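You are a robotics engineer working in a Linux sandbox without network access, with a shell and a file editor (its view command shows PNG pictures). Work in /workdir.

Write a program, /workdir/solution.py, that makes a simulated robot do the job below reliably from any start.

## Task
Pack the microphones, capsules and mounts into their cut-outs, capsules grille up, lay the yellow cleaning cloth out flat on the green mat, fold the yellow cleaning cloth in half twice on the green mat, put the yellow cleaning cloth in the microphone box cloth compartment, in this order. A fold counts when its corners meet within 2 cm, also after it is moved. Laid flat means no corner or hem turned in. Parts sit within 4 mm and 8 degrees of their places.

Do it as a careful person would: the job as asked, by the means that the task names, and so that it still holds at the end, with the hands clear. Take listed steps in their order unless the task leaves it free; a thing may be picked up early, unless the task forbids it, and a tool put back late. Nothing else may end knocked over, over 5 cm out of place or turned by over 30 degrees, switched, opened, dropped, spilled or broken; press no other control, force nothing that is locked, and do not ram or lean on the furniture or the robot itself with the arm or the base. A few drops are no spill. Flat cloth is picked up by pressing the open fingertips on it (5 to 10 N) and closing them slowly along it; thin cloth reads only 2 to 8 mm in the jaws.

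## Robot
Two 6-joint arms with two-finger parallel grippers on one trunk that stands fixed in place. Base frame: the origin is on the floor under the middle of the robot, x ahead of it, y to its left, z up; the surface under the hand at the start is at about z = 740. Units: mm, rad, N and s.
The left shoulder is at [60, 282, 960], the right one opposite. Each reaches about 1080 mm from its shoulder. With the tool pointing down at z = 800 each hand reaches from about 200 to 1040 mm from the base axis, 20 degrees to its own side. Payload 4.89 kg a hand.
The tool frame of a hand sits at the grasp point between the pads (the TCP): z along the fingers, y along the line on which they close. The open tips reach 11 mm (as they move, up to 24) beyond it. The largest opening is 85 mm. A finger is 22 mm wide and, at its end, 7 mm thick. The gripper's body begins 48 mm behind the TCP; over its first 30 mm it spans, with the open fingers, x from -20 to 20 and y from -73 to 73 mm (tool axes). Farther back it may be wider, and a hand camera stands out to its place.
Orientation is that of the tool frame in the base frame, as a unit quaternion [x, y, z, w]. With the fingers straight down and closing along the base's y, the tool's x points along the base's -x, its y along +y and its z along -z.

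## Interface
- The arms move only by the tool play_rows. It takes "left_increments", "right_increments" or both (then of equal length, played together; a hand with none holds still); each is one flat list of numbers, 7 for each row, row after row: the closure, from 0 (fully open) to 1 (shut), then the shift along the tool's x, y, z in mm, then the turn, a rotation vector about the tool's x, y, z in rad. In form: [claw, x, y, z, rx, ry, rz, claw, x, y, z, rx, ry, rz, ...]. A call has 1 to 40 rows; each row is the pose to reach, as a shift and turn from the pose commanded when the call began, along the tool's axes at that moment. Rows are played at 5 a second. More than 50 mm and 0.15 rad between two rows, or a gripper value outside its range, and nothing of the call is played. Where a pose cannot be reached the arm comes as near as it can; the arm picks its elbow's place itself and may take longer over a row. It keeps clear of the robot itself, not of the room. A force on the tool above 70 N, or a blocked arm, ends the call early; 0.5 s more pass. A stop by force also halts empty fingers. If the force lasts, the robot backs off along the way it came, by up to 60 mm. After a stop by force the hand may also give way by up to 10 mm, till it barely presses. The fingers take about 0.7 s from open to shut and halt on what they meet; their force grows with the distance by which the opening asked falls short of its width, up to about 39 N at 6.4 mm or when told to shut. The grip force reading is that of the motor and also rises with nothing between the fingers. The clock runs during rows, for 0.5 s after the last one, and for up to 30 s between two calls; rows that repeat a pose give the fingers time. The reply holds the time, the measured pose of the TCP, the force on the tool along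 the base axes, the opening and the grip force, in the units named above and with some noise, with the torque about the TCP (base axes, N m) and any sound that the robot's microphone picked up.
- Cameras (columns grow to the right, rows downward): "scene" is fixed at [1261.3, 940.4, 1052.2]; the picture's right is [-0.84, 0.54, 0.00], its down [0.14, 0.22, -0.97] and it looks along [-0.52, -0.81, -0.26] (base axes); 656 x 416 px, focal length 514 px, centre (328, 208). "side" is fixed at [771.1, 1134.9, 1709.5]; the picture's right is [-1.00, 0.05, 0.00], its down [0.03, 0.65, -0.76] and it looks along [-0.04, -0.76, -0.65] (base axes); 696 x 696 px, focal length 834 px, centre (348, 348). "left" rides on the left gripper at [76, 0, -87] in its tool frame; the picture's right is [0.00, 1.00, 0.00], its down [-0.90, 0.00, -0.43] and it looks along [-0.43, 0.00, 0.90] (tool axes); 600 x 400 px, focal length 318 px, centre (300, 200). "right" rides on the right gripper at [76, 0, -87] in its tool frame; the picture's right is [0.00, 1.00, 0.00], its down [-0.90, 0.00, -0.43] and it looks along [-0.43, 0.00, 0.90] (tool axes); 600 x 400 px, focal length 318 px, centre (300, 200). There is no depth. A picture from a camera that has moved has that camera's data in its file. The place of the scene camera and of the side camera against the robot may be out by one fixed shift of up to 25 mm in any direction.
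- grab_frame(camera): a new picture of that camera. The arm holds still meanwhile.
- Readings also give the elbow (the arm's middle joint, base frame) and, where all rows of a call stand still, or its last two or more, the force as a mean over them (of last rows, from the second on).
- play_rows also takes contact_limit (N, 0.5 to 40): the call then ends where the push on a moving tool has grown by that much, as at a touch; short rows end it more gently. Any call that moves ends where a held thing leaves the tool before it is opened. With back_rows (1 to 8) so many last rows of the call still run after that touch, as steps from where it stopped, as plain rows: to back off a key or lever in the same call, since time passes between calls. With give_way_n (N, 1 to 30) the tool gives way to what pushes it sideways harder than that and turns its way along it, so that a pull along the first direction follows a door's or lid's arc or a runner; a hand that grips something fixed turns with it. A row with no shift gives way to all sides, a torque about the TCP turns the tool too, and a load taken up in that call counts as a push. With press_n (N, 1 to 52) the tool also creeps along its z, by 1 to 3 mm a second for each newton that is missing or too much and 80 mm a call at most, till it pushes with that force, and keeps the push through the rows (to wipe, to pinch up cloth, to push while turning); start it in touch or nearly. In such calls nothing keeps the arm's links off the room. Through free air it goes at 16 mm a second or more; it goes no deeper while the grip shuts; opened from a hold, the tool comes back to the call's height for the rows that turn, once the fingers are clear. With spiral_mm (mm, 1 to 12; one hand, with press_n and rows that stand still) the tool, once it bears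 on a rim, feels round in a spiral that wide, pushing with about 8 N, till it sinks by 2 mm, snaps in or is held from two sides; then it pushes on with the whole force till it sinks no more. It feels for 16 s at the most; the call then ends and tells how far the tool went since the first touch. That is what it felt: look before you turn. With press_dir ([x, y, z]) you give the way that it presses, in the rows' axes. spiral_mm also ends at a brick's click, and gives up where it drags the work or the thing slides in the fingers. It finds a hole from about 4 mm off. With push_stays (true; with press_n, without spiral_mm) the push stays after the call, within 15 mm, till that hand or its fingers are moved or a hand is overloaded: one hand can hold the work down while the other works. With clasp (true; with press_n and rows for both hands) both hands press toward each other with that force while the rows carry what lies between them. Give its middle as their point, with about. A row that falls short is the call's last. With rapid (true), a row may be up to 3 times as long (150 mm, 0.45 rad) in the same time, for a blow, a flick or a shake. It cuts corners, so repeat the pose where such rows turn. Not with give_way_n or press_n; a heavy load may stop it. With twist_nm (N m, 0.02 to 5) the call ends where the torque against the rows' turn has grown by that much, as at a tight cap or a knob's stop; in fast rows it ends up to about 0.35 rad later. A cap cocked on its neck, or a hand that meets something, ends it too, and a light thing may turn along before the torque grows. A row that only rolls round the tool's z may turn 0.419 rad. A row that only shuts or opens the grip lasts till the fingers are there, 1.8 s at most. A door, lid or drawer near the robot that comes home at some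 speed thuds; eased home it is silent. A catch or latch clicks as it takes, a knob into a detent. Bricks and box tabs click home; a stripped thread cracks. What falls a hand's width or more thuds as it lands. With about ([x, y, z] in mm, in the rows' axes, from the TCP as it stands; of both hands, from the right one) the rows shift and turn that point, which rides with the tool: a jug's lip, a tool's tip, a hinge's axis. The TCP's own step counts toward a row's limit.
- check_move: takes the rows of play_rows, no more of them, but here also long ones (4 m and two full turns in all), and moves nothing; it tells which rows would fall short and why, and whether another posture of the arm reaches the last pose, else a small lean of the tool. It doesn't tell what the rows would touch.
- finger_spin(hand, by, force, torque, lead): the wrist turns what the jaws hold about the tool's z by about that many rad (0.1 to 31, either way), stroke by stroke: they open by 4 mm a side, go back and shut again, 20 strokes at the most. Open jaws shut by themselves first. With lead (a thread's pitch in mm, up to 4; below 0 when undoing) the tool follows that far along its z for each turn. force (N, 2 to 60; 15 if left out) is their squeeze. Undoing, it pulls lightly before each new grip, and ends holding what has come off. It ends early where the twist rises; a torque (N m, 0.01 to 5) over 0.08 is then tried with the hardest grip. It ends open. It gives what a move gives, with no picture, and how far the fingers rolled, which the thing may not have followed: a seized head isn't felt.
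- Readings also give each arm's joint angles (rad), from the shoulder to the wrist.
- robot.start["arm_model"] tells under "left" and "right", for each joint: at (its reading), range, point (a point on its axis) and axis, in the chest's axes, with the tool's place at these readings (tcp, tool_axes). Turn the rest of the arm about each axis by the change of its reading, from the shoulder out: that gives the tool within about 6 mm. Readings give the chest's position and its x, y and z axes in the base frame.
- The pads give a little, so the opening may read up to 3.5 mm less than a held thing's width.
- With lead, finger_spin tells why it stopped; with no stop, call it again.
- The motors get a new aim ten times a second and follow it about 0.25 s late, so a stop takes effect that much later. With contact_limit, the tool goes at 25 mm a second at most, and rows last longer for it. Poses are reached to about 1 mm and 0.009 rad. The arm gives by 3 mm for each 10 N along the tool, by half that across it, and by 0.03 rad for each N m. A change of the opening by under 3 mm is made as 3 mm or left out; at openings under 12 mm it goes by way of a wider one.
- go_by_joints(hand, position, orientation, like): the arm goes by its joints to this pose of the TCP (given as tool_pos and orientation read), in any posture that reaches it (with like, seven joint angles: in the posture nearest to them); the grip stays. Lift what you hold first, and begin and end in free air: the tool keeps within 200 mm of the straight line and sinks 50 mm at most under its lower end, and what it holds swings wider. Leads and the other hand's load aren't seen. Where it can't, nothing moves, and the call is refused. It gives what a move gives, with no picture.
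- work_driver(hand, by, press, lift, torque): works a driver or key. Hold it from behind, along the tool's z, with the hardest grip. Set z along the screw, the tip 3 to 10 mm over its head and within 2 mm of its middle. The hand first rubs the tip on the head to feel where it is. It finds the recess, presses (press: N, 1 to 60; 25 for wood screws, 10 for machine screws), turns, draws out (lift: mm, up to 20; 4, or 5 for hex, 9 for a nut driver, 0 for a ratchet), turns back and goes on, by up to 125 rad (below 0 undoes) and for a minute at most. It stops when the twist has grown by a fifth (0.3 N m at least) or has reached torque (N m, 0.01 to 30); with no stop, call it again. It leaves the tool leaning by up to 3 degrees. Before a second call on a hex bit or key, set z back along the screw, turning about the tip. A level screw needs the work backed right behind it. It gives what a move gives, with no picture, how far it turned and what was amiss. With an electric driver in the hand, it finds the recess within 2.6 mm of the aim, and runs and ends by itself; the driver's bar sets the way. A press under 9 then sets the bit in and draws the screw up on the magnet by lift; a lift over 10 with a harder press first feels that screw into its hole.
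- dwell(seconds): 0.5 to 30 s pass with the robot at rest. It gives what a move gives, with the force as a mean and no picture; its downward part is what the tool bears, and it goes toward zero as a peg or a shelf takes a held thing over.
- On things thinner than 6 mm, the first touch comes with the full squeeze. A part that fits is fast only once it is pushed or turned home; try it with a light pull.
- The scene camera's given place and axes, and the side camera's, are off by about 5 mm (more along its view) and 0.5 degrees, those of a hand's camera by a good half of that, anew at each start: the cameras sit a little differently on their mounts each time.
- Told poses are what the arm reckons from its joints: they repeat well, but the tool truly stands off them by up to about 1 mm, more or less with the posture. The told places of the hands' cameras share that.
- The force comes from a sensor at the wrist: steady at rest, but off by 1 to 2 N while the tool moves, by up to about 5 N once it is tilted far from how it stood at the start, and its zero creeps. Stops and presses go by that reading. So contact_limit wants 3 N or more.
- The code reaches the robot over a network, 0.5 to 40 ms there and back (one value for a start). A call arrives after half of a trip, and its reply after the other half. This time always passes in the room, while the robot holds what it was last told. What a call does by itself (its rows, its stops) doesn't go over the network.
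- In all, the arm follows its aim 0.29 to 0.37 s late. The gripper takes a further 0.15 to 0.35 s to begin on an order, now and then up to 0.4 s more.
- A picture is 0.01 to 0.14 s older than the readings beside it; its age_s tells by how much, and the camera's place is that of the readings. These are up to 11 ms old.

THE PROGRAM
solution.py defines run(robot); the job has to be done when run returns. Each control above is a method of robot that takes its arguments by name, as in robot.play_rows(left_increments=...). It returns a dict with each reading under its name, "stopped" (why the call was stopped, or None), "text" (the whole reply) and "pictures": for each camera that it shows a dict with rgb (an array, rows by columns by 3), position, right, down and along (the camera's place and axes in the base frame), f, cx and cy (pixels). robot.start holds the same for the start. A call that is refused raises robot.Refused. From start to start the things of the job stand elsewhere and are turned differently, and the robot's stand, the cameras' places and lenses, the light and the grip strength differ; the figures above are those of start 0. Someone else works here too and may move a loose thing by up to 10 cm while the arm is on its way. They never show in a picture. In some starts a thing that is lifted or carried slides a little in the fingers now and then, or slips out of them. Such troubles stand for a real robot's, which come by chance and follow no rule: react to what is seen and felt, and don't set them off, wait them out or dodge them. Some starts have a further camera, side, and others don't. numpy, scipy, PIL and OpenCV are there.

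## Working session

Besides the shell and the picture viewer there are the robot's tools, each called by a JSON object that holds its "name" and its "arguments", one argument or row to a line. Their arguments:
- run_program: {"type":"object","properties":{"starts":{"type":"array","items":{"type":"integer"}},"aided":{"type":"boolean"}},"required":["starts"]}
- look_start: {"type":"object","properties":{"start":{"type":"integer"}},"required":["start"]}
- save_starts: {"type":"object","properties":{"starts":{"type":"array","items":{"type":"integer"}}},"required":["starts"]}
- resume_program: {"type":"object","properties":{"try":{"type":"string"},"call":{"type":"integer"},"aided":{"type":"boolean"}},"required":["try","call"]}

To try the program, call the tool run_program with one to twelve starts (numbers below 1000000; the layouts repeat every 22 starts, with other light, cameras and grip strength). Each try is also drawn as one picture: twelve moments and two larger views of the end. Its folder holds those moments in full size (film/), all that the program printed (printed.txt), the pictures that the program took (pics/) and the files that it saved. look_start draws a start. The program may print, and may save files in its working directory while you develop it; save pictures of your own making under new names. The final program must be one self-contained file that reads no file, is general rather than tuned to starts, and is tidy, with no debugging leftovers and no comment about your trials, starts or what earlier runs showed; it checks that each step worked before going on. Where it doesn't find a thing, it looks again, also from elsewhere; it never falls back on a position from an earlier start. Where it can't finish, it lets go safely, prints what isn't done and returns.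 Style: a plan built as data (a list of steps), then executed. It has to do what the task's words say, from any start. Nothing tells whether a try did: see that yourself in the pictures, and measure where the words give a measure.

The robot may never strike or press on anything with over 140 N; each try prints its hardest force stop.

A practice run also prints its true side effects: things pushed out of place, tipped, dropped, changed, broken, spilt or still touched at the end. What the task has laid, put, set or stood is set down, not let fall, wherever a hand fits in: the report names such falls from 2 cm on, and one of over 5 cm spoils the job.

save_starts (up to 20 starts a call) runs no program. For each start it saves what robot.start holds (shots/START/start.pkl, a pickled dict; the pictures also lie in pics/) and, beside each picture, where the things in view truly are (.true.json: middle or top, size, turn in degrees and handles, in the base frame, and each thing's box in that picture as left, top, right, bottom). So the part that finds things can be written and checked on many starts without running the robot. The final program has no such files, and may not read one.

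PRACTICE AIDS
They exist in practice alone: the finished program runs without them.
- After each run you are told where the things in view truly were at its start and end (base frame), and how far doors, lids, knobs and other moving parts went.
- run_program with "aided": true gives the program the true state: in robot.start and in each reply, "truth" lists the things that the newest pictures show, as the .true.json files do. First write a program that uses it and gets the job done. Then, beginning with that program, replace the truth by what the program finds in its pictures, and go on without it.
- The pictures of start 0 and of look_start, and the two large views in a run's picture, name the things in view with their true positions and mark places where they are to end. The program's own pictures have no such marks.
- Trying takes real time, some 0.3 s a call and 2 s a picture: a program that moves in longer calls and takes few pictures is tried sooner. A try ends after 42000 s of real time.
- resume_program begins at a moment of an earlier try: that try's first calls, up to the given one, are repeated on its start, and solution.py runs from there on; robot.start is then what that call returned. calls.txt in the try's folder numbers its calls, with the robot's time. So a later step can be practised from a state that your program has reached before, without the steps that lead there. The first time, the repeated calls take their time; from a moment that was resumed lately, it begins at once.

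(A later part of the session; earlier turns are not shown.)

```bash
cd /workdir; cat fin/a_motion.py fin/b_vision.py
```

```text
"""Packs a microphone kit, then lays out, folds and stows its cleaning cloth, guided by the hands' cameras."""
import itertools
from collections import namedtuple
from functools import partial

import cv2
import numpy as np
from scipy import ndimage, optimize
from scipy.spatial.transform import Rotation

HANDS = ("left", "right")
UP = np.array([0.0, 0.0, 1.0])
TIP = 24.0            # the shut fingertips end this far beyond the TCP
FULL_OPEN = 85.0
TABLE = 740.0
CAMERA = np.array([76.0, 0.0, -87.0 - TIP])       # from the fingertips, in the tool's axes


class Halt(Exception):
    """A step cannot go on."""


# ---------------------------------------------------------------- geometry and motion

def other_than(hand):
    return HANDS[hand == HANDS[0]]


def unit(v):
    return np.asarray(v, float) / max(np.linalg.norm(v), 1e-9)


def heading(angle):
    return np.array([np.cos(angle), np.sin(angle), 0.0])


def angle_of(v):
    return float(np.arctan2(v[1], v[0]))


def wrap(angle, period=2 * np.pi):
    return (angle + period / 2) % period - period / 2


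def at(point, z):
    return np.array([point[0], point[1], z], float)


def turn(vector):
    return Rotation.from_rotvec(vector).as_matrix()


def tool_down(yaw, lean=0.0):
    """Tool axes with the camera looking toward `yaw`, the fingers leaning that way by `lean`."""
    return turn(UP * yaw) @ turn([0.0, -lean, 0.0]) @ np.diag([-1.0, 1.0, -1.0])


class Arm:
    """Geometry of one arm and the pose and opening that it was last told."""
    UPPER_ARM, FOREARM = 425.0, 392.0
    LONGEST, SHORTEST, ROLL = 806.0, 170.0, 2.9

    def __init__(self, name, start):
        self.name = name
        points = np.array(start["arm_model"][name]["point"], float)
        self.base = points[0] + np.array(start["chest position"], float)
        self.offset = 135.0 * np.sign(points[0][1])
        self.opening = min(start[name + "_opening"], FULL_OPEN)
        self.sync(start)

    def sync(self, reply):
        self.axes = Rotation.from_quat(reply[self.name + "_orientation"]).as_matrix()
        self.tip = np.array(reply[self.name + "_tool_pos"], float) + TIP * self.axes[:, 2]

    def bearing(self, point):
        return angle_of(point - self.base)

    def wrist(self, tip, axes):
        """The way that the arm points, the way of the wrist's link, and the wrist's place from the shoulder."""
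        last = tip - (242.0 + TIP) * axes[:, 2] - self.base
        radius = max(np.hypot(last[0], last[1]), abs(self.offset))
        ahead = heading(angle_of(last) + np.arcsin(self.offset / radius))
        link = unit(np.cross(axes[:, 2], np.cross(UP, ahead)))
        return ahead, link, last - 100.0 * link

    def posture(self, tip, axes):
        """Distance from the shoulder to the wrist, and the roll of the last joint."""
        ahead, link, wrist = self.wrist(tip, axes)
        span = np.hypot(wrist @ ahead, wrist[2])
        return (span if wrist @ ahead > 0 else 0.0), np.arctan2(-link @ axes[:, 1], -link @ axes[:, 0])

    def reaches(self, tip, axes, margin=0.0):
        span, roll = self.posture(tip, axes)
        return self.SHORTEST + margin <= span <= self.LONGEST - margin and abs(roll) <= self.ROLL

    def stretched(self, tip, axes):
        """The axes, leaned along the arm by as little as brings the tip within reach."""
        span = self.posture(tip, axes)[0]
        if self.SHORTEST <= span <= self.LONGEST:
            return axes
        hinge = np.cross(heading(self.bearing(tip)), UP) * (1.0 if span > self.LONGEST else -1.0)
        best, least = axes, np.inf
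        for lean in np.arange(0.01, 1.0, 0.01):
            leaned = turn(hinge * lean) @ axes
            if leaned[2, 2] > -0.55:
                break
            span = self.posture(tip, leaned)[0]
            miss = max(span - self.LONGEST, self.SHORTEST - span)
            if miss < least:
                best, least = leaned, miss
            if miss <= 0:
                break
        return best

    def upright(self, point, yaw, wish=0.0, most=0.5):
        """The lean about the closing line, as near to the wish as may be, that reaches down to this point; or None."""
        for lean in sorted(np.arange(-most, most + 0.01, 0.02), key=lambda lean: abs(lean - wish)):
            if all(self.reaches(point + UP * rise, tool_down(yaw, lean), 3.0) for rise in (0, 30)):
                return lean
        return None

    def body(self, tip, axes, opening):
        """Balls (x, y, z, radius) that stand for the hand with its camera, the wrist and the forearm."""
        half = opening / 2
        fingers = [(half + 4, -12, 13), (half + 10, -40, 16), (18 + 0.9 * half, -55, 20), (45 + 0.24 * half, -88, 22)]
        hand = np.array([(0, sign * y, z, radius) for y, z, radius in fingers for sign in (-1, 1)] + [
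            (0, 0, -95, 32), (0, 0, -135, 42), (-45, 0, -110, 22), (*CAMERA, 24), (0, 0, -180, 45), (0, 0, -266, 55)], float)
        hand[:, :3] = tip + hand[:, :3] @ axes.T
        ahead, _, wrist = self.wrist(tip, axes)
        end = ahead * (wrist @ ahead) + UP * wrist[2]
        span = np.clip(np.linalg.norm(end), self.SHORTEST, self.LONGEST)
        rise = np.arctan2(end[2], end @ ahead) + np.arccos(
            (self.UPPER_ARM ** 2 + span ** 2 - self.FOREARM ** 2) / (2 * self.UPPER_ARM * span))
        elbow = self.UPPER_ARM * (np.cos(rise) * ahead + np.sin(rise) * UP)
        links = np.r_[[wrist, (wrist + end) / 2], np.linspace(end, elbow, 7)]
        return np.r_[hand, np.c_[self.base + links, np.full(len(links), 52.0)]]

    def spelled(self, tip, axes):
        """A pose as tip, lean and yaw; between two of them the roll goes the way round that the last joint allows."""
        lean = unit(np.cross(-UP, axes[:, 2])) * np.arccos(np.clip(-axes[2, 2], -1.0, 1.0))
        free = self.bearing(tip) + wrap(self.posture(tip, axes)[1])
        return np.r_[tip, lean, free + wrap(angle_of(-(turn(-lean) @ axes)[:, 0]) - free)]


class Rig:
    """Moves the fingertips of one or both hands through waypoints in the base frame."""

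    def __init__(self, robot):
        self.robot = robot
        self.reply = robot.start
        self.arms = {name: Arm(name, robot.start) for name in HANDS}

    def read(self, hand, what):
        return self.reply[f"{hand}_{what}"]

    def gap(self, rows):
        """The least distance between the arms in these rows; a hand without rows stands still."""
        one, other = (np.array([arm.body(*pose) for pose in rows.get(hand, [(arm.tip, arm.axes, arm.opening)])])
                      for hand, arm in self.arms.items())
        one, other = one[:, :, None], other[:, None]
        return (np.linalg.norm(one[..., :3] - other[..., :3], axis=-1) - one[..., 3] - other[..., 3]).min()

    def rows(self, ways, step):
        """Rows (tip, axes, opening) for each hand; the hands pass their waypoints together."""
        last = {hand: (self.arms[hand].tip, self.arms[hand].axes, self.arms[hand].opening) for hand in ways}
        rows = {hand: [last[hand]] for hand in ways}
        for index in range(max(map(len, ways.values()))):
            ends = {}
            for hand, way in ways.items():
                given = tuple(way[min(index, len(way) - 1)]) + (None, None)
                goal = tuple(old if new is None else new for old, new in zip(last[hand], given))
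                ends[hand] = [np.r_[self.arms[hand].spelled(*pose[:2]), pose[2]] for pose in (last[hand], goal)]
                last[hand] = goal
            count = max(max(np.linalg.norm((end - start)[:3]) / step, np.linalg.norm((end - start)[3:7]) / 0.14, 1.0)
                        for start, end in ends.values())
            for share in np.linspace(0.0, 1.0, int(np.ceil(count - 1e-6)) + 1)[1:]:
                goals = {}
                for hand, (start, end) in ends.items():
                    mix = start + share * (end - start)
                    goals[hand] = mix[:3], self.arms[hand].stretched(mix[:3], turn(mix[3:6]) @ tool_down(mix[6])), mix[7]
                self.extend(rows, goals)
        return {hand: own[1:] for hand, own in rows.items()}

    @staticmethod
    def extend(rows, goals):
        """Adds each hand's goal to its rows, in as many steps as the robot needs."""
        starts = {hand: rows[hand][-1] for hand in goals}
        spins = {hand: Rotation.from_matrix(goals[hand][1] @ starts[hand][1].T).as_rotvec() for hand in goals}
        count = int(max(max((np.linalg.norm(goals[hand][0] - starts[hand][0]) + TIP * np.linalg.norm(spin)) / 49.5,
                            np.linalg.norm(spin) / 0.148) for hand, spin in spins.items())) + 1
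        for share in np.arange(1, count + 1) / count:
            for hand, (tip, axes, opening) in starts.items():
                rows[hand].append((tip + share * (goals[hand][0] - tip), turn(share * spins[hand]) @ axes,
                                   opening + share * (goals[hand][2] - opening)))

    def play(self, rows, **options):
        """Plays the rows and returns why they were stopped, or None."""
        for first in range(0, max(map(len, rows.values())), 40):
            increments = {}
            for hand, own in rows.items():
                arm, flat = self.arms[hand], []
                for tip, axes, opening in own[first:first + 40]:
                    flat.append(np.clip(1.0 - opening / FULL_OPEN, 0.0, 1.0))
                    flat.extend(arm.axes.T @ (tip - arm.tip - TIP * (axes[:, 2] - arm.axes[:, 2])))
                    flat.extend(Rotation.from_matrix(arm.axes.T @ axes).as_rotvec())
                increments[hand + "_increments"] = [float(value) for value in flat]
            self.reply = self.robot.play_rows(**increments, **options)
            stopped = self.reply["stopped"]
            for hand, own in rows.items():
                arm = self.arms[hand]
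                arm.tip, arm.axes, arm.opening = own[first:first + 40][-1]
                miss = np.linalg.norm(arm.tip - TIP * arm.axes[:, 2] - self.read(hand, "tool_pos"))
                if miss > 15.0 and not stopped:
                    stopped = f"the {hand} hand fell short"
            if stopped or "press_n" in options:
                for hand in rows:
                    self.arms[hand].sync(self.reply)
            if stopped:
                return stopped
        return None

    def move(self, step=45.0, hold=0, options=None, **ways):
        """ways: for each hand a list of (tip, axes, opening); None keeps what was before."""
        rows = self.rows(ways, step)
        if self.gap(rows) < min(-6.0, self.gap({}) - 3.0):
            log("MEET", round(self.gap(rows)), round(self.gap({})))
            return "the arms would meet"
        return self.play({hand: own + own[-1:] * hold for hand, own in rows.items()}, **(options or {}))

    def picture(self, camera):
        return self.robot.grab_frame(camera=camera)["pictures"][camera]


# ---------------------------------------------------------------- pictures

def project(picture, points):
    """Pixels at which the picture shows these points."""
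    rel = np.asarray(points, float) - picture["position"]
    depth = np.maximum(rel @ picture["along"], 1e-3)
    return np.stack([picture["cx"] + picture["f"] * (rel @ picture["right"]) / depth,
                     picture["cy"] + picture["f"] * (rel @ picture["down"]) / depth], -1) - 0.5


def rays(picture, pixels):
    pixels = np.asarray(pixels, float) + 0.5
    return (picture["along"] + (pixels[..., :1] - picture["cx"]) / picture["f"] * picture["right"]
            + (pixels[..., 1:] - picture["cy"]) / picture["f"] * picture["down"])


def on_level(picture, pixels, z):
    """Where the rays through these pixels meet the level z."""
    ray = rays(picture, pixels)
    return picture["position"] + ray * ((z - picture["position"][2]) / np.minimum(ray[..., 2:], -1e-3))


def remounted(picture, error):
    """The picture with its camera shifted and turned by this error of its mount."""
    axes = np.c_[picture["right"], picture["down"], picture["along"]]
    right, down, along = (axes @ turn(error[3:])).T
    return dict(picture, position=picture["position"] + axes @ error[:3], right=right, down=down, along=along)


def sample(image, pixels):
    pixels = np.asarray(pixels, np.float32)
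    return cv2.remap(image, pixels[..., 0], pixels[..., 1], cv2.INTER_LINEAR, borderMode=cv2.BORDER_REPLICATE)


def in_sight(picture, pixels, border=2.0):
    """Which of these pixels lie in the picture and are not hidden by the fingers."""
    height, width = picture["rgb"].shape[:2]
    column, row = pixels[..., 0], pixels[..., 1]
    inside = (column > border) & (column < width - 1 - border) & (row > border) & (row < height - 1 - border)
    side, down = (column - picture["cx"]) / picture["f"], (row - picture["cy"]) / picture["f"]
    if picture.get("opening", FULL_OPEN) < FULL_OPEN - 1:
        return inside & (down < 0.04)
    return inside & ((down < 0.125) | (abs(side) < 0.31))


def placed(pose, points):
    """Base-frame points from points given in the frame of a pose (x, y, yaw) on the table."""
    return np.asarray(points, float) @ turn(UP * pose[2]).T + at(pose, TABLE)


def within(pose, points):
    return (np.asarray(points, float) - at(pose, TABLE)) @ turn(UP * pose[2])


class Chart:
    """A picture redrawn as seen from straight above, true to scale at one height over the table."""

    def __init__(self, picture, pose, half, height=0.0, scale=2.0):
        self.pose, self.half, self.height, self.scale = pose, half, height, scale
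        count = int(round(2 * half / scale)) + 1
        self.points = self.point(np.dstack(np.meshgrid(np.arange(count), np.arange(count))))
        pixels = project(picture, self.points)
        self.seen = in_sight(picture, pixels)
        self.rgb = sample(picture["rgb"].astype(np.float32), pixels)
        self.hue = self.rgb / (self.rgb.sum(2, keepdims=True) + 10.0)

    def point(self, cells):
        flat = np.asarray(cells, float) * self.scale - self.half
        return placed(self.pose, np.concatenate([flat, np.full_like(flat[..., :1], self.height)], -1))

    def cell(self, points):
        return (within(self.pose, points)[..., :2] + self.half) / self.scale

    def shows(self, *colours):
        red, green, blue = np.moveaxis(self.hue, 2, 0)
        masks = {
            "blue": (blue - red > 0.09) & (blue - green > 0.03),
            "green": (green - red > 0.05) & (green - blue > 0.04),
            "yellow": (green - blue > 0.19) & (red > green),
            "wood": (red - blue > 0.09) & (green - blue > 0.025) & (green - blue < 0.17) & (red - green < 0.17),
            "grey": (abs(red - blue) < 0.08) & (abs(green - (red + blue) / 2) < 0.03),
        }
        return self.seen & np.any([masks[colour] for colour in colours], axis=0)


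def match(picture, around, half, height, colours, pattern, least):
    """The pose round this point at which the pattern's weights, one layer for each colour, suit the picture best."""
    scale, reach = 5.0, 56
    chart = Chart(picture, np.r_[around[:2], 0.0], half + scale * reach, height, scale)
    layers = [chart.shows(*colour.split()).astype(np.float32) for colour in colours]
    grid = np.dstack(np.meshgrid(*[np.arange(-reach, reach + 1) * scale] * 2))
    best, pose = least, None
    for yaw in np.radians(np.arange(0, 360, 4)):
        weights = np.float32(pattern(*np.moveaxis(grid @ turn(UP * yaw)[:2, :2], 2, 0)))
        score = sum(cv2.matchTemplate(layer, weight, cv2.TM_CCORR) for layer, weight in zip(layers, weights))
        _, top, _, cell = cv2.minMaxLoc(score / np.maximum(weights, 0).sum())
        if top > best:
            best, pose = top, np.r_[chart.point(np.add(cell, reach))[:2], yaw]
    return pose


def blobs(mask, least):
    """The connected parts of the mask with at least so many cells, largest first."""
    labels, _ = ndimage.label(mask)
    sizes = np.bincount(labels.ravel())[1:]
    return [labels == index + 1 for index in np.argsort(-sizes) if sizes[index] >= least]


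# ---------------------------------------------------------------- outlines

SHADES = {"red": (1, 0, 0), "less red": (-1, 0, 0), "blue": (0, 0, 1), "warm": (0.5, 0, -0.5), "cool": (-0.7, 0, 0.7)}


def side(start, end, count, heights, shade):
    """Points of a straight edge with the outside to its right.

    Each is (x, y, normal x, normal y, height seen from outside, height seen from inside, shade),
    where the shade is the mix of colours that is stronger on the outside.
    """
    normal = np.cross(unit(at(np.subtract(end, start), 0)), UP)[:2]
    return [(*point, *normal, *heights, *SHADES[shade]) for point in np.linspace(start, end, count)]


def rectangle(middle, half, inset, spacing, heights, shade):
    points = []
    for quarter in range(4):
        out, along = heading(quarter * np.pi / 2)[:2], heading((quarter + 1) * np.pi / 2)[:2]
        reach = abs(along) @ half - inset
        centre = np.add(middle, out * (abs(out) @ half))
        count = int(np.clip(2 * reach / spacing, 5, 12))
        points += side(centre - along * reach, centre + along * reach, count, heights, shade)
    return points


def circle(middle, radius, heights, shade, sense=1.0):
    normals = [heading(angle)[:2] for angle in np.arange(16) * np.pi / 8]
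    return [(*(middle + radius * n), *(sense * n), *heights, *SHADES[shade]) for n in normals]


def find_edges(picture, outline, pose, reach):
    """For each point of the outline, the strongest fitting edge within `reach` pixels."""
    normals = np.c_[outline[:, 2:4], np.zeros(len(outline))]
    outside = ((within(pose, picture["position"])[:2] - outline[:, :2]) * outline[:, 2:4]).sum(1) > 0
    points = np.c_[outline[:, :2], np.where(outside, outline[:, 4], outline[:, 5])]
    pixels = project(picture, placed(pose, points))
    along = project(picture, placed(pose, points + np.cross(UP, normals))) - pixels
    along /= np.linalg.norm(along, axis=1, keepdims=True)
    across = along[:, ::-1] * [-1, 1]
    across *= np.sign(((project(picture, placed(pose, points + normals)) - pixels) * across).sum(1))[:, None]
    offsets = np.arange(-reach - 1, reach + 1.01, 0.5)
    line = pixels[:, None] + offsets[:, None] * across[:, None]
    rgb = picture["rgb"].astype(np.float32)
    colours = sum(sample(rgb, line + shift * along[:, None]) for shift in (-1.5, 0, 1.5)) / 3
    profile = (colours * outline[:, None, 6:]).sum(2)
    rise = profile[:, 2:] - profile[:, :-2]
    peak = np.clip(rise.argmax(1), 1, rise.shape[1] - 2)
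    before, top, after = (rise[np.arange(len(peak)), peak + shift] for shift in (-1, 0, 1))
    offset = offsets[peak + 1] + 0.25 * (before - after) / np.minimum(before - 2 * top + after, -1e-6)
    visible = in_sight(picture, pixels, reach + 3)
    found = visible & (top >= np.maximum(np.maximum(before, after), 0.045 * colours.mean((1, 2)) + 0.5))
    return points[found], (pixels + offset[:, None] * across)[found], across[found], visible.sum()


def tamed(misses):
    """Residuals in which the outliers count for little."""
    return np.sign(misses) * np.sqrt(np.log1p(misses ** 2))


def fit_outline(pictures, outline, pose, reaches=(6, 3, 2), calibrate=False):
    """Pose of an outline that suits the pictures, the share of it confirmed, and the camera's error."""
    spread = np.array([20, 20, 0.3] + [2.0, 2.0, 4.0, 0.003, 0.003, 0.003] * calibrate)
    guess = np.r_[pose[:3], np.zeros(6 * calibrate)]
    value = guess

    def views(value):
        return [remounted(picture, value[3:]) for picture in pictures] if calibrate else pictures

    def misses(value, edges):
        return np.concatenate([((project(view, placed(value, points)) - pixels) * across).sum(1)
                               for view, (points, pixels, across, _) in zip(views(value), edges)])

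    for reach in reaches:
        edges = [find_edges(view, outline, value, reach) for view in views(value)]
        value = optimize.least_squares(lambda v: np.r_[tamed(misses(v, edges) / (0.2 * reach)), (v - guess) / spread],
                                       value, x_scale=spread).x
    share = (abs(misses(value, edges)) < 1.0).sum() / max(sum(edge[3] for edge in edges), 12)
    return value[:3], share, value[3:]
```

```bash
cd /workdir; cat fin/c_kit.py fin/d_cloth.py fin/e_scene.py
```

```text
# ---------------------------------------------------------------- the box and its parts

FLOOR, FOAM, RIM = 8.0, 18.0, 28.0            # heights over the table
BOX_HALF, INNER_HALF = (125.0, 170.0), (119.0, 164.0)
DIVIDER, COMPARTMENT = -40.5, 63.0            # along the box's y
COMPARTMENT_HALF = (119.0, 101.0)
CUT_OUTS = {                                  # x, y, and the yaw of the part's long side
    "microphone": [(-45.4, -78.5, 0.0), (-45.4, -128.5, 0.0)],
    "capsule": [(45.8, -78.5, 0.0), (45.8, -128.5, 0.0)],
    "mount": [(90.8, -73.5, np.pi / 2), (90.8, -133.5, np.pi / 2)],
}
SIZES = {"microphone": (120.0, 20.0, 20.0), "capsule": (21.0, 21.0, 28.0), "mount": (32.0, 20.0, 33.0)}


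def compartment_of(box):
    return np.r_[placed(box, [0, COMPARTMENT, 0])[:2], box[2]]


def box_outline(filled):
    """The edges of the box's two halves, and of the cut-outs but for the filled ones."""
    points = rectangle((0, -103.4), (118.5, 60.1), 18, 12, (RIM, FOAM), "warm")
    points += rectangle((0, 62.8), (118.5, 100.8), 18, 12, (RIM, FLOOR), "warm")
    for kind, index in itertools.product(CUT_OUTS, (0, 1)):
        middle, half = CUT_OUTS[kind][index][:2], {"microphone": (61.0, 11.1), "mount": (10.4, 16.5)}.get(kind)
        if (kind, index) not in filled:
            points += rectangle(middle, half, 3, 8, (FOAM, FOAM), "red") if half else circle(middle, 10.8, (FOAM, FOAM), "red")
    return np.array(points)


def find_box(picture, around, half):
    """Rough pose of the box from the colours of its compartment, foam and divider, or None."""
    def pattern(x, y):
        inner = (abs(x) < INNER_HALF[0]) & (abs(y) < INNER_HALF[1])
        rim = (abs(x) < BOX_HALF[0] + 12) & (abs(y) < BOX_HALF[1] + 12) & ~inner
        return [(inner & (y > DIVIDER)) - 2.0 * rim, (inner & (y < DIVIDER)) - 2.0 * rim, 3.0 * (inner & (abs(y - DIVIDER) < 4))]

    return match(picture, around, half, FOAM, ("blue yellow", "grey", "wood"), pattern, 0.4)


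Part = namedtuple("Part", "kind pose level")


def top_outline(kind, level):
    """The edges of a part's top that show on any ground: grille, stud, or the two ends."""
    top = (level + SIZES[kind][2],) * 2
    if kind == "capsule":
        return np.array(circle((0, 0), 8.6, top, "red"))
    if kind == "mount":
        return np.array(circle((0, 0), 4.8, top, "less red"))
    return np.array(side((59.5, -3), (59.5, 3), 6, top, "less red") + side((-59.5, 3), (-59.5, -3), 6, top, "less red"))


def level_at(box, point):
    """Height over the table of what a part stands on at this point."""
    x, y, _ = within(box, point)
    if abs(x) > BOX_HALF[0] or abs(y) > BOX_HALF[1]:
        return 0.0
    sunk = any(np.hypot(x - cut[0], y - cut[1]) < 6 for cuts in CUT_OUTS.values() for cut in cuts)
    return FLOOR if sunk or y > DIVIDER else FOAM


def peaks(score, least, apart):
    rows, columns = np.nonzero((score > least) & (score == ndimage.maximum_filter(score, apart)))
    return sorted(zip(columns, rows), key=lambda cell: -score[cell[::-1]])[:6]


def rings(light):
    """Cells round which the bright ring of a capsule shows."""
    x, y = np.meshgrid(*[np.arange(-14, 15)] * 2)
    radius, sector = np.hypot(x, y), np.floor(np.arctan2(y, x) * 4 / np.pi) % 8
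    steps = []
    for index in range(8):
        bands = [(sector == index) & (abs(radius - middle) < 0.9) for middle in (9.6, 5.5, 13.0)]
        ring, inside, outside = (cv2.filter2D(light, -1, (band / band.sum()).astype(np.float32)) for band in bands)
        steps.append(ring - np.maximum(inside, outside))
    return peaks(np.sort(steps, axis=0)[1:4].mean(0), 0.3, 11)


def studs(light, chart, compartment):
    """Cells at which the stud of a mount shows: a bright spot that is brass, or sits on black amid the blue."""
    red, green, blue = np.moveaxis(cv2.blur(chart.hue, (3, 3)), 2, 0)
    brass = (green - blue > 0.07 + 0.8 * (red - green)) & (green - blue > 0.13) & (red > green) & (light > 1.2)
    black = compartment & (abs(blue - red) < 0.07) & (light < 0.9)
    brassy, on_black, dark = (ndimage.uniform_filter(mask.astype(float), size)
                              for mask, size in ((brass, 15), (black, 31), ((light < 1.25) & chart.seen, 25)))
    glow = ndimage.gaussian_filter(np.minimum(light, 2.2) + brass, 3.0)
    return peaks(glow * ((brassy > 0.02) | (on_black > 0.15)) * (dark > 0.5), 1.4, 21)


def mount_pose(picture, middle, level, on_blue):
    """The pose round this stud at which the base's edges and the bright ends of the cross-bolt show best."""
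    base = np.array(rectangle((0, 0), (15.8, 9.8), 2, 3, (level + 0.5, level + 13.5), "cool" if on_blue else "blue"))
    red = cv2.blur(picture["rgb"][..., 0].astype(np.float32), (5, 5))
    poses, edges, bolts = [np.r_[middle[:2], yaw] for yaw in np.arange(24) * np.pi / 24], [], []
    for pose in poses:
        points, pixels, _, _ = find_edges(picture, base, pose, 3)
        edges.append((np.linalg.norm(project(picture, placed(pose, points)) - pixels, axis=1) < 1.5).sum())
        bolts.append(sample(red, project(picture, placed(pose, [[[0, -8, level + 23], [0, 8, level + 23]]]))).min())
    pose = poses[np.argmax(np.array(edges) + (4.0 if on_blue else 30.0) * np.array(bolts) / max(max(bolts), 1.0))]
    return fit_outline([picture], np.r_[top_outline("mount", level), base], pose, (3, 2))[0] if on_blue else pose


def find_parts(picture, box):
    """The parts that the picture shows standing, or for a microphone lying, in or beside the box."""
    chart = Chart(picture, box, 290.0, FLOOR + 24.0, 1.0)
    local = within(box, chart.points)
    inner = chart.seen & (abs(local[..., :2]) < INNER_HALF).all(2)
    if inner.sum() < 1000:
        return []
    light = (chart.rgb[..., 0] / np.median(chart.rgb[..., :2][inner]) * chart.seen).astype(np.float32)
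    guesses = []
    metal = (light > 1.3) & (abs(chart.hue[..., 0] - chart.hue[..., 2] - 0.035) < 0.09)
    metal = ndimage.binary_opening(ndimage.binary_closing(metal, np.ones((4, 4))), np.ones((4, 4)))
    for blob in blobs(metal, 600):
        cell, size, degrees = cv2.minAreaRect(cv2.findNonZero(blob.astype(np.uint8)))
        if 100 < max(size) < 145 and min(size) < 32:
            guesses.append(("microphone", cell, box[2] + np.radians(degrees + 90 * (size[1] > size[0]))))
    guesses += [("capsule", cell, 0.0) for cell in rings(light)]
    guesses += [("mount", cell, 0.0) for cell in studs(light, chart, inner & (local[..., 1] > DIVIDER + 10))]
    parts = []
    for kind, cell, yaw in guesses:
        pixel = project(picture, chart.point(cell))
        level = level_at(box, on_level(picture, pixel, TABLE + FLOOR + SIZES[kind][2]))
        middle = on_level(picture, pixel, TABLE + level + SIZES[kind][2] - 5.0 * (kind == "microphone"))
        if any(clearance(middle, part.pose, np.divide(SIZES[part.kind][:2], 2)) < 6 for part in parts):
            continue
        pose, share, _ = fit_outline([picture], top_outline(kind, level), np.r_[middle[:2], yaw], (5, 3, 2))
        if kind == "microphone":
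            pose = np.r_[(middle + heading(yaw) * (heading(yaw) @ at(pose - middle, 0)))[:2], yaw]
        if share > {"microphone": 0.45, "capsule": 0.8, "mount": 0.3}[kind]:
            if kind == "mount":
                pose = mount_pose(picture, pose, level, level == FLOOR and within(box, middle)[1] > DIVIDER)
            parts.append(Part(kind, pose, level))
    return parts


def clearance(points, pose, half):
    """Distance of the points from a rectangle, negative inside."""
    excess = abs(within(pose, points)[..., :2]) - half
    return np.linalg.norm(np.maximum(excess, 0), axis=-1) + np.minimum(excess.max(-1), 0)


def room_at_box(box, balls):
    """The least gap between these balls (x, y, z, radius) and the box's walls or its packed half."""
    points, foam = balls[:, :3], np.r_[placed(box, [0, -103, 0])[:2], box[2]]
    solids = [(abs(clearance(points, box, np.add(INNER_HALF, 3))) - 3, RIM), (clearance(points, foam, (119, 65)), FLOOR + SIZES["mount"][2])]
    return min((np.hypot(np.maximum(aside, 0), np.maximum(points[:, 2] - TABLE - top, 0)) - balls[:, 3]).min() for aside, top in solids)


# ---------------------------------------------------------------- the mat and the cloth

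MAT_HALF = (185.0, 200.0)         # the mat's x points away from the robot, its y to the left
SIDE = 292.0                      # of the square cloth


def find_mat(picture, around):
    """Pose of the mat and the share of its edge that the picture confirms."""
    def pattern(x, y):
        beyond = np.maximum(abs(x) - MAT_HALF[0], abs(y) - MAT_HALF[1])
        return [(beyond < 0) - 3.0 * ((beyond > 0) & (beyond < 30)), -3.0 * (beyond < 0)]

    pose = match(picture, around, 250, 0.0, ("green", "wood"), pattern, 0.2)
    if pose is None:
        return None, 0.0
    outline = np.array(rectangle((0, 0), MAT_HALF, 10, 20, (0, 0), "red"))
    fits = [fit_outline([picture], outline, pose + [0, 0, yaw], (12, 6, 3))[:2] for yaw in (0, np.pi / 2)]
    pose, share = max(fits, key=lambda fit: fit[1])
    return pose + [0, 0, np.pi * (heading(pose[2]) @ at(pose, 0) < 0)], share


def find_front_edge(picture, mat):
    """The mat's x at which the table ends before it, or None."""
    x, y = np.meshgrid(-MAT_HALF[0] - 5 - np.arange(150.0), np.arange(-MAT_HALF[1], MAT_HALF[1], 3.0))
    pixels = project(picture, placed(mat, np.dstack([x, y, 0 * x])))
    rgb = sample(picture["rgb"].astype(np.float32), pixels)
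    rows = (in_sight(picture, pixels) & (rgb[..., 1] - rgb[..., 2] < 0.19 * rgb.sum(2)))[:, :60].all(1)
    if rows.sum() < 15:
        return None
    profile = np.median(rgb[rows], axis=0)
    change = np.linalg.norm(profile[4:] - profile[:-4], axis=1)
    first = np.argmax(change > 0.5 * change.max())
    return x[0, 2 + first + change[first:first + 6].argmax()] if change.max() > 30 else None


def yellow_area(picture, around, half=450.0, height=1.0):
    """The outline of the largest yellow area as points 1 mm apart, and whether all of it is in sight."""
    chart = Chart(picture, np.r_[around[:2], 0.0], half, height, half / 450.0)
    found = blobs(ndimage.binary_opening(chart.shows("yellow"), iterations=2), 1500)
    ground = chart.shows("green", "wood")
    if not found or not ground.any():
        return None, False
    red, green, blue = np.moveaxis(chart.hue, 2, 0)
    pale = chart.seen & (green - blue > np.median((green - blue)[ground]) + 0.05) & (red - green < 0.8 * (green - blue))
    yellow = np.any(found, axis=0)
    mask = blobs(ndimage.binary_closing(pale & ndimage.binary_dilation(yellow, iterations=40), iterations=2) | yellow, 1)[0]
    contour = max(cv2.findContours(mask.astype(np.uint8), cv2.RETR_EXTERNAL, cv2.CHAIN_APPROX_NONE)[0], key=len)
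    points = chart.point(ndimage.gaussian_filter1d(contour[::-1, 0].astype(float), 1.0, axis=0, mode="wrap"))
    way = np.r_[0, np.cumsum(np.linalg.norm(np.diff(points, axis=0), axis=1))]
    points = np.stack([np.interp(np.arange(way[-1]), way, axis) for axis in points.T], 1)
    return points, not (mask & ~ndimage.binary_erosion(chart.seen, iterations=3)).any()


def bare_table(picture, mat, box):
    """A chart round the mat, and its cells on which nothing but the box stands."""
    chart = Chart(picture, mat, 760.0, 0.0, 2.0)
    wood, light, warmth = chart.shows("wood"), chart.rgb.sum(2), cv2.blur(chart.hue[..., 0] - chart.hue[..., 2], (3, 3))
    beside = wood & (clearance(chart.points, box, BOX_HALF) < 100)
    bare = wood & (light > 0.5 * np.median(light[beside])) & (warmth > 0.7 * np.median(warmth[beside]))
    bare |= clearance(chart.points, mat, MAT_HALF) < 8
    solid = placed(box, [(x * BOX_HALF[0], y * BOX_HALF[1], z) for x in (-1, 1) for y in (-1, 1) for z in (0, RIM + 8)])
    hull = cv2.convexHull(chart.cell(on_level(picture, project(picture, solid), TABLE)).round().astype(np.int32))
    hidden = cv2.fillConvexPoly(np.zeros(bare.shape, np.uint8), hull, 1)
    return chart, bare & ~chart.shows("yellow") | ndimage.binary_dilation(hidden, iterations=4)


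Corner = namedtuple("Corner", "point out angle gap hems lengths")


def straight_run(points):
    """A point on, the direction of and the length of the straight line with which these points begin."""
    best = None
    for count in range(20, len(points), 4):
        part = points[5:count]
        middle = part.mean(0)
        along = np.linalg.svd(part - middle, full_matrices=False)[2][0]
        if best and abs((part - middle) @ np.cross(UP, along)).max() > 1.5 + 0.012 * count:
            break
        if count <= 40:
            line = middle, along * np.sign(along @ (part[-1] - part[0]))
        best = (*line, float(count))
    return best


def corners_of(outline):
    """The outline's tips; `gap` tells by how much a tip falls short of the point where its two sides meet."""
    before, after = np.roll(outline, 16, 0) - outline, np.roll(outline, -16, 0) - outline
    bend = np.pi - np.arctan2(np.cross(after, before)[:, 2], (after * before).sum(1)) % (2 * np.pi)
    corners = []
    for index in np.flatnonzero((bend > 0.6) & (bend == ndimage.maximum_filter1d(bend, 25, mode="wrap"))):
        ahead = np.roll(outline, -index, 0)
        (first, one, long_one), (second, other, long_other) = (straight_run(way[:330]) for way in (ahead, ahead[::-1]))
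        meet = first + one * np.cross(second - first, other)[2] / max(np.cross(one, other)[2], 0.2)
        out = unit(np.cross(other - one, UP)) * -1.0
        gap = (meet - ahead[0]) @ out
        point = meet if np.linalg.norm(meet - ahead[0]) < 5 else ahead[0]
        corners.append(Corner(point, out, np.arccos(np.clip(one @ other, -1, 1)), gap, (one, other), (long_one, long_other)))
    return corners


def edge_point(path, distance, sense):
    """The first point of the outline, walked in this sense, that lies so far from its beginning, as a tip that is no corner."""
    index = int(np.argmax(np.linalg.norm(path - path[0], axis=1) > distance))
    along = sense * unit(path[(index + 15) % len(path)] - path[index - 15])
    return Corner(path[index], np.cross(along, UP), np.pi, 0.0, (along, -along), (0.0, 0.0))


def trueness(corner):
    """From 0 to 1: how much the tip looks like a corner of the cloth itself."""
    square = np.exp(-((corner.angle - np.pi / 2) / 0.3) ** 2)
    sharp = np.exp(-(max(corner.gap - 2.0, 0.0) / 3.0) ** 2)
    return square * sharp * np.sqrt(np.minimum(corner.lengths, 80).sum() / 160)


def area_of(outline):
    return abs(np.cross(outline - outline[0], np.roll(outline, 1, 0) - outline[0])[:, 2].sum()) / 2


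def quadrangle(outline, mat):
    """Corners where the sides of an open or folded cloth meet: near right, far right, far left and near left."""
    flat = within(mat, outline)[:, :2]
    rough = cv2.boxPoints(cv2.minAreaRect(np.float32(flat)))
    rough = rough[np.argsort([angle_of(point - rough.mean(0)) for point in rough])]
    lines = []
    for start, end in zip(np.roll(rough, 1, 0), rough):
        length = np.linalg.norm(end - start)
        along, off = ((flat - start) @ axis for axis in (unit(end - start), unit(end - start)[::-1] * [-1, 1]))
        near = flat[(abs(along - length / 2) < length / 2 - 15) & (abs(off) < 45)]
        dx, dy, x, y = cv2.fitLine(np.float32(near if len(near) > 10 else [start, end]), cv2.DIST_HUBER, 1.5, 0.01, 0.01).ravel()
        lines.append(np.cross([x, y, 1.0], [x + dx, y + dy, 1.0]))
    meets = np.cross(lines, np.roll(lines, -1, 0))
    points = placed(mat, np.c_[meets[:, :2] / meets[:, 2:], np.zeros(4)])
    corners = []
    for point, *others in zip(points, np.roll(points, -1, 0), np.roll(points, 1, 0)):
        hems = [unit(other - point) for other in others]
        out = -unit(hems[0] + hems[1])
        corners.append(Corner(point, out, np.arccos(hems[0] @ hems[1]), -((outline - point) @ out).max(),
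                              hems, [np.linalg.norm(other - point) for other in others]))
    return corners


# ---------------------------------------------------------------- looking

HOVER = 78.0                      # the open fingertips over the table, for a close look into the box


def must(stopped):
    if stopped:
        raise Halt(stopped)


class Scene:
    """Takes the hands' cameras round, and keeps where the box, the mat and the cloth were last seen."""

    def __init__(self, robot):
        self.rig = Rig(robot)
        self.arms = self.rig.arms
        self.errors = {}
        self.packed = set()
        self.box = self.mat = self.edge = self.cloth = self.last_outline = None

    def on_mat(self, x, y, z=0.0):
        return placed(self.mat, [x, y, z])

    def rest_pose(self, hand):
        base = self.arms[hand].base
        return at(base + [340.0, -0.1 * base[1], 0.0], TABLE + 300), tool_down(0.0), FULL_OPEN

    def go(self, hand, tip, axes, opening=FULL_OPEN):
        """Through free air to this pose, while the other hand goes to rest."""
        def move(names):
            ways = {}
            for name in names:
                arm, goal = self.arms[name], (tip, axes, opening) if name == hand else self.rest_pose(name)
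                if name == hand or np.linalg.norm(goal[0] - arm.tip) > 10:
                    ways[name] = [(at(arm.tip, max(min(goal[0][2], TABLE + 110), arm.tip[2])),), goal]
            return ways and self.rig.move(hold=2, **ways)

        if self.rig.gap({}) < 50:
            self.rig.move(**{name: [(arm.tip + 70 * unit(at(arm.tip - self.arms[other_than(name)].tip, 0)) + 30 * UP,)]
                             for name, arm in self.arms.items()})
        for order in ([HANDS], [[other_than(hand)], [hand]], [[hand], [other_than(hand)]]):
            if not any(map(move, order)):
                self.arms[hand].sync(self.rig.reply)
                return
        raise Halt(f"the {hand} hand is held up on its way")

    def picture(self, hand):
        picture = dict(self.rig.picture(hand), opening=self.arms[hand].opening)
        return remounted(picture, self.errors.get(hand, np.zeros(6)))

    def look(self, hand, target, height, yaw=None):
        """A picture from so high over the table, with the target in the middle of the free view."""
        arm = self.arms[hand]
        bearing = arm.bearing(at(target, 0))
        views = []
        for lean, lower in itertools.product(np.arange(-0.3, 0.61, 0.03), (0, 40, 80, 120, 200)):
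            axes = turn(np.cross(heading(bearing), UP) * lean) @ tool_down(bearing if yaw is None else yaw, -0.1)
            ray = axes @ unit([-0.215, 0.0, 1.0])
            tip = at(target, TABLE) + ray * max(height - lower, 200) / ray[2] - axes @ CAMERA
            views.append((abs(lean) + lower / 250 + 9 * (not arm.reaches(tip, axes, 8.0)), tip, axes))
        _, tip, axes = min(views, key=lambda view: view[0])
        self.go(hand, tip, axes)
        return self.picture(hand)

    def scan(self):
        """Pictures of the table from high up near the robot, one after the other."""
        for hand, yaw, lean in [("left", -0.4, 0.15), ("right", 0.3, 0.15), ("left", 0.4, 0.15),
                                ("right", -0.4, 0.15), ("left", -1.2, -0.2), ("left", 1.2, -0.2)]:
            self.go(hand, at(self.arms[hand].base * [1, 0.55, 1] + [440.0, 0, 0], TABLE + 430), tool_down(yaw, lean))
            yield self.picture(hand)

    def nearer_hand(self, point):
        return min(HANDS, key=lambda hand: np.linalg.norm(point[:2] - self.arms[hand].base[:2]) - 120 * (hand == "left"))

    def locate_box(self):
        for picture in self.scan():
            rough = find_box(picture, [650, 0], 600)
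            if rough is None:
                continue
            near = self.look(self.nearer_hand(rough), rough, 400)
            rough = find_box(near, rough, 150)
            if rough is not None:
                box, share, _ = fit_outline([near], box_outline(self.packed), rough, (8, 4, 2))
                log("box", box, share)
                if share > 0.5:
                    self.box = box
                    return self.calibrate(self.nearer_hand(box))
        raise Halt("the box is not to be seen")

    def calibrate(self, hand):
        """Finds, once, how the hand's camera truly sits, from views of the box with the hand turned and shifted."""
        if hand in self.errors:
            return
        arm, spot = self.arms[hand], placed(self.box, [0, -70, HOVER])
        ahead = heading(arm.bearing(spot))
        while arm.posture(spot, tool_down(0.0))[0] > arm.LONGEST - 25:
            spot = spot - 10 * ahead
        aside, pictures = 80 * np.cross(UP, ahead), []
        for shift, yaw in [(0, -1.7), (aside + 60 * UP, 0), (0, 0), (60 * UP - aside, 0), (0, 1.7)]:
            self.go(hand, spot + shift, tool_down(angle_of(ahead) + yaw))
            pictures.append(self.picture(hand))
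        box, share, error = fit_outline(pictures, box_outline(self.packed), self.box, (14, 7, 3, 2), True)
        log("calib", hand, box[:2], np.degrees(box[2]).round(2), round(share, 2), error[:3], np.degrees(error[3:]).round(2).tolist())
        if share < 0.62:
            raise Halt("the views of the box do not agree")
        self.box, self.errors[hand] = box, error

    def track_box(self, picture):
        """Updates the box's pose; False if the picture does not show it where it was."""
        box, share, _ = fit_outline([picture], box_outline(self.packed), self.box, (5, 3, 2))
        log("track", (box - self.box)[:2], np.degrees(box[2] - self.box[2]).round(2), round(share, 2))
        if share > 0.4:
            self.box = box
        return share > 0.4

    def inspect(self, attempt=0):
        """A picture of the whole box; each further attempt looks from elsewhere."""
        for _ in range(3):
            hand = min(self.errors, key=lambda name: np.linalg.norm(self.arms[name].base[:2] - self.box[:2]))
            bearing = self.arms[hand].bearing(at(self.box, 0))
            yaw = bearing + wrap(self.box[2] - bearing, np.pi) + (0.0, 1.2, -1.2)[attempt % 3]
            picture = self.look(hand, self.box, 340 + 60 * (attempt % 2), yaw)
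            if self.track_box(picture):
                return picture
            self.locate_box()
        raise Halt("the box is not where it seemed to be")

    def locate_mat(self):
        if "left" not in self.errors:
            self.inspect()
            self.calibrate("left")
        for picture in self.scan():
            chart = Chart(picture, np.array([650.0, 0, 0]), 700.0, 0.0, 5.0)
            for green in blobs(chart.shows("green"), 400)[:1]:
                around = chart.points[green].mean(0)
                mat, share = find_mat(self.look("left", around, 560), around)
                log("mat", mat, share)
                if share > 0.45:
                    self.mat = mat
                    return
        raise Halt("the mat is not to be seen")

    def locate_edge(self):
        for y, quarter in ((-50, 1), (60, 1), (-100, -1), (0, 2)):
            self.edge = find_front_edge(self.look("left", self.on_mat(-60, y), 360, self.mat[2] + quarter * np.pi / 2), self.mat)
            log("edge", self.edge)
            if self.edge is not None:
                return
        raise Halt("the table's edge is not to be seen")

    def see_cloth(self, height=540.0, level=1.0, swing=0.0):
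        """The outline of the whole cloth, whose edge lies at this level, seen from so high above."""
        around = self.on_mat(0, 100) if self.cloth is None else self.cloth
        elsewhere = itertools.cycle([self.on_mat(0, 300), self.on_mat(200, 0), self.on_mat(-100, -200), at(self.box, TABLE)])
        for attempt in range(9):
            yaw = self.mat[2] + swing + (0.0, 0.7, -0.5)[attempt % 3]
            picture = self.look("left", around - height / 22 * heading(yaw), min(height + 35 * attempt, 680), yaw)
            outline, whole = yellow_area(picture, around, height=level)
            if outline is None:
                around, height = next(elsewhere), max(height, 540.0)
                continue
            self.cloth = (outline.min(0) + outline.max(0)) / 2
            if whole and np.linalg.norm(self.cloth - around) < 120:
                self.last_outline = outline
                return outline
            around = self.cloth
        raise Halt("the cloth is not to be seen")
```

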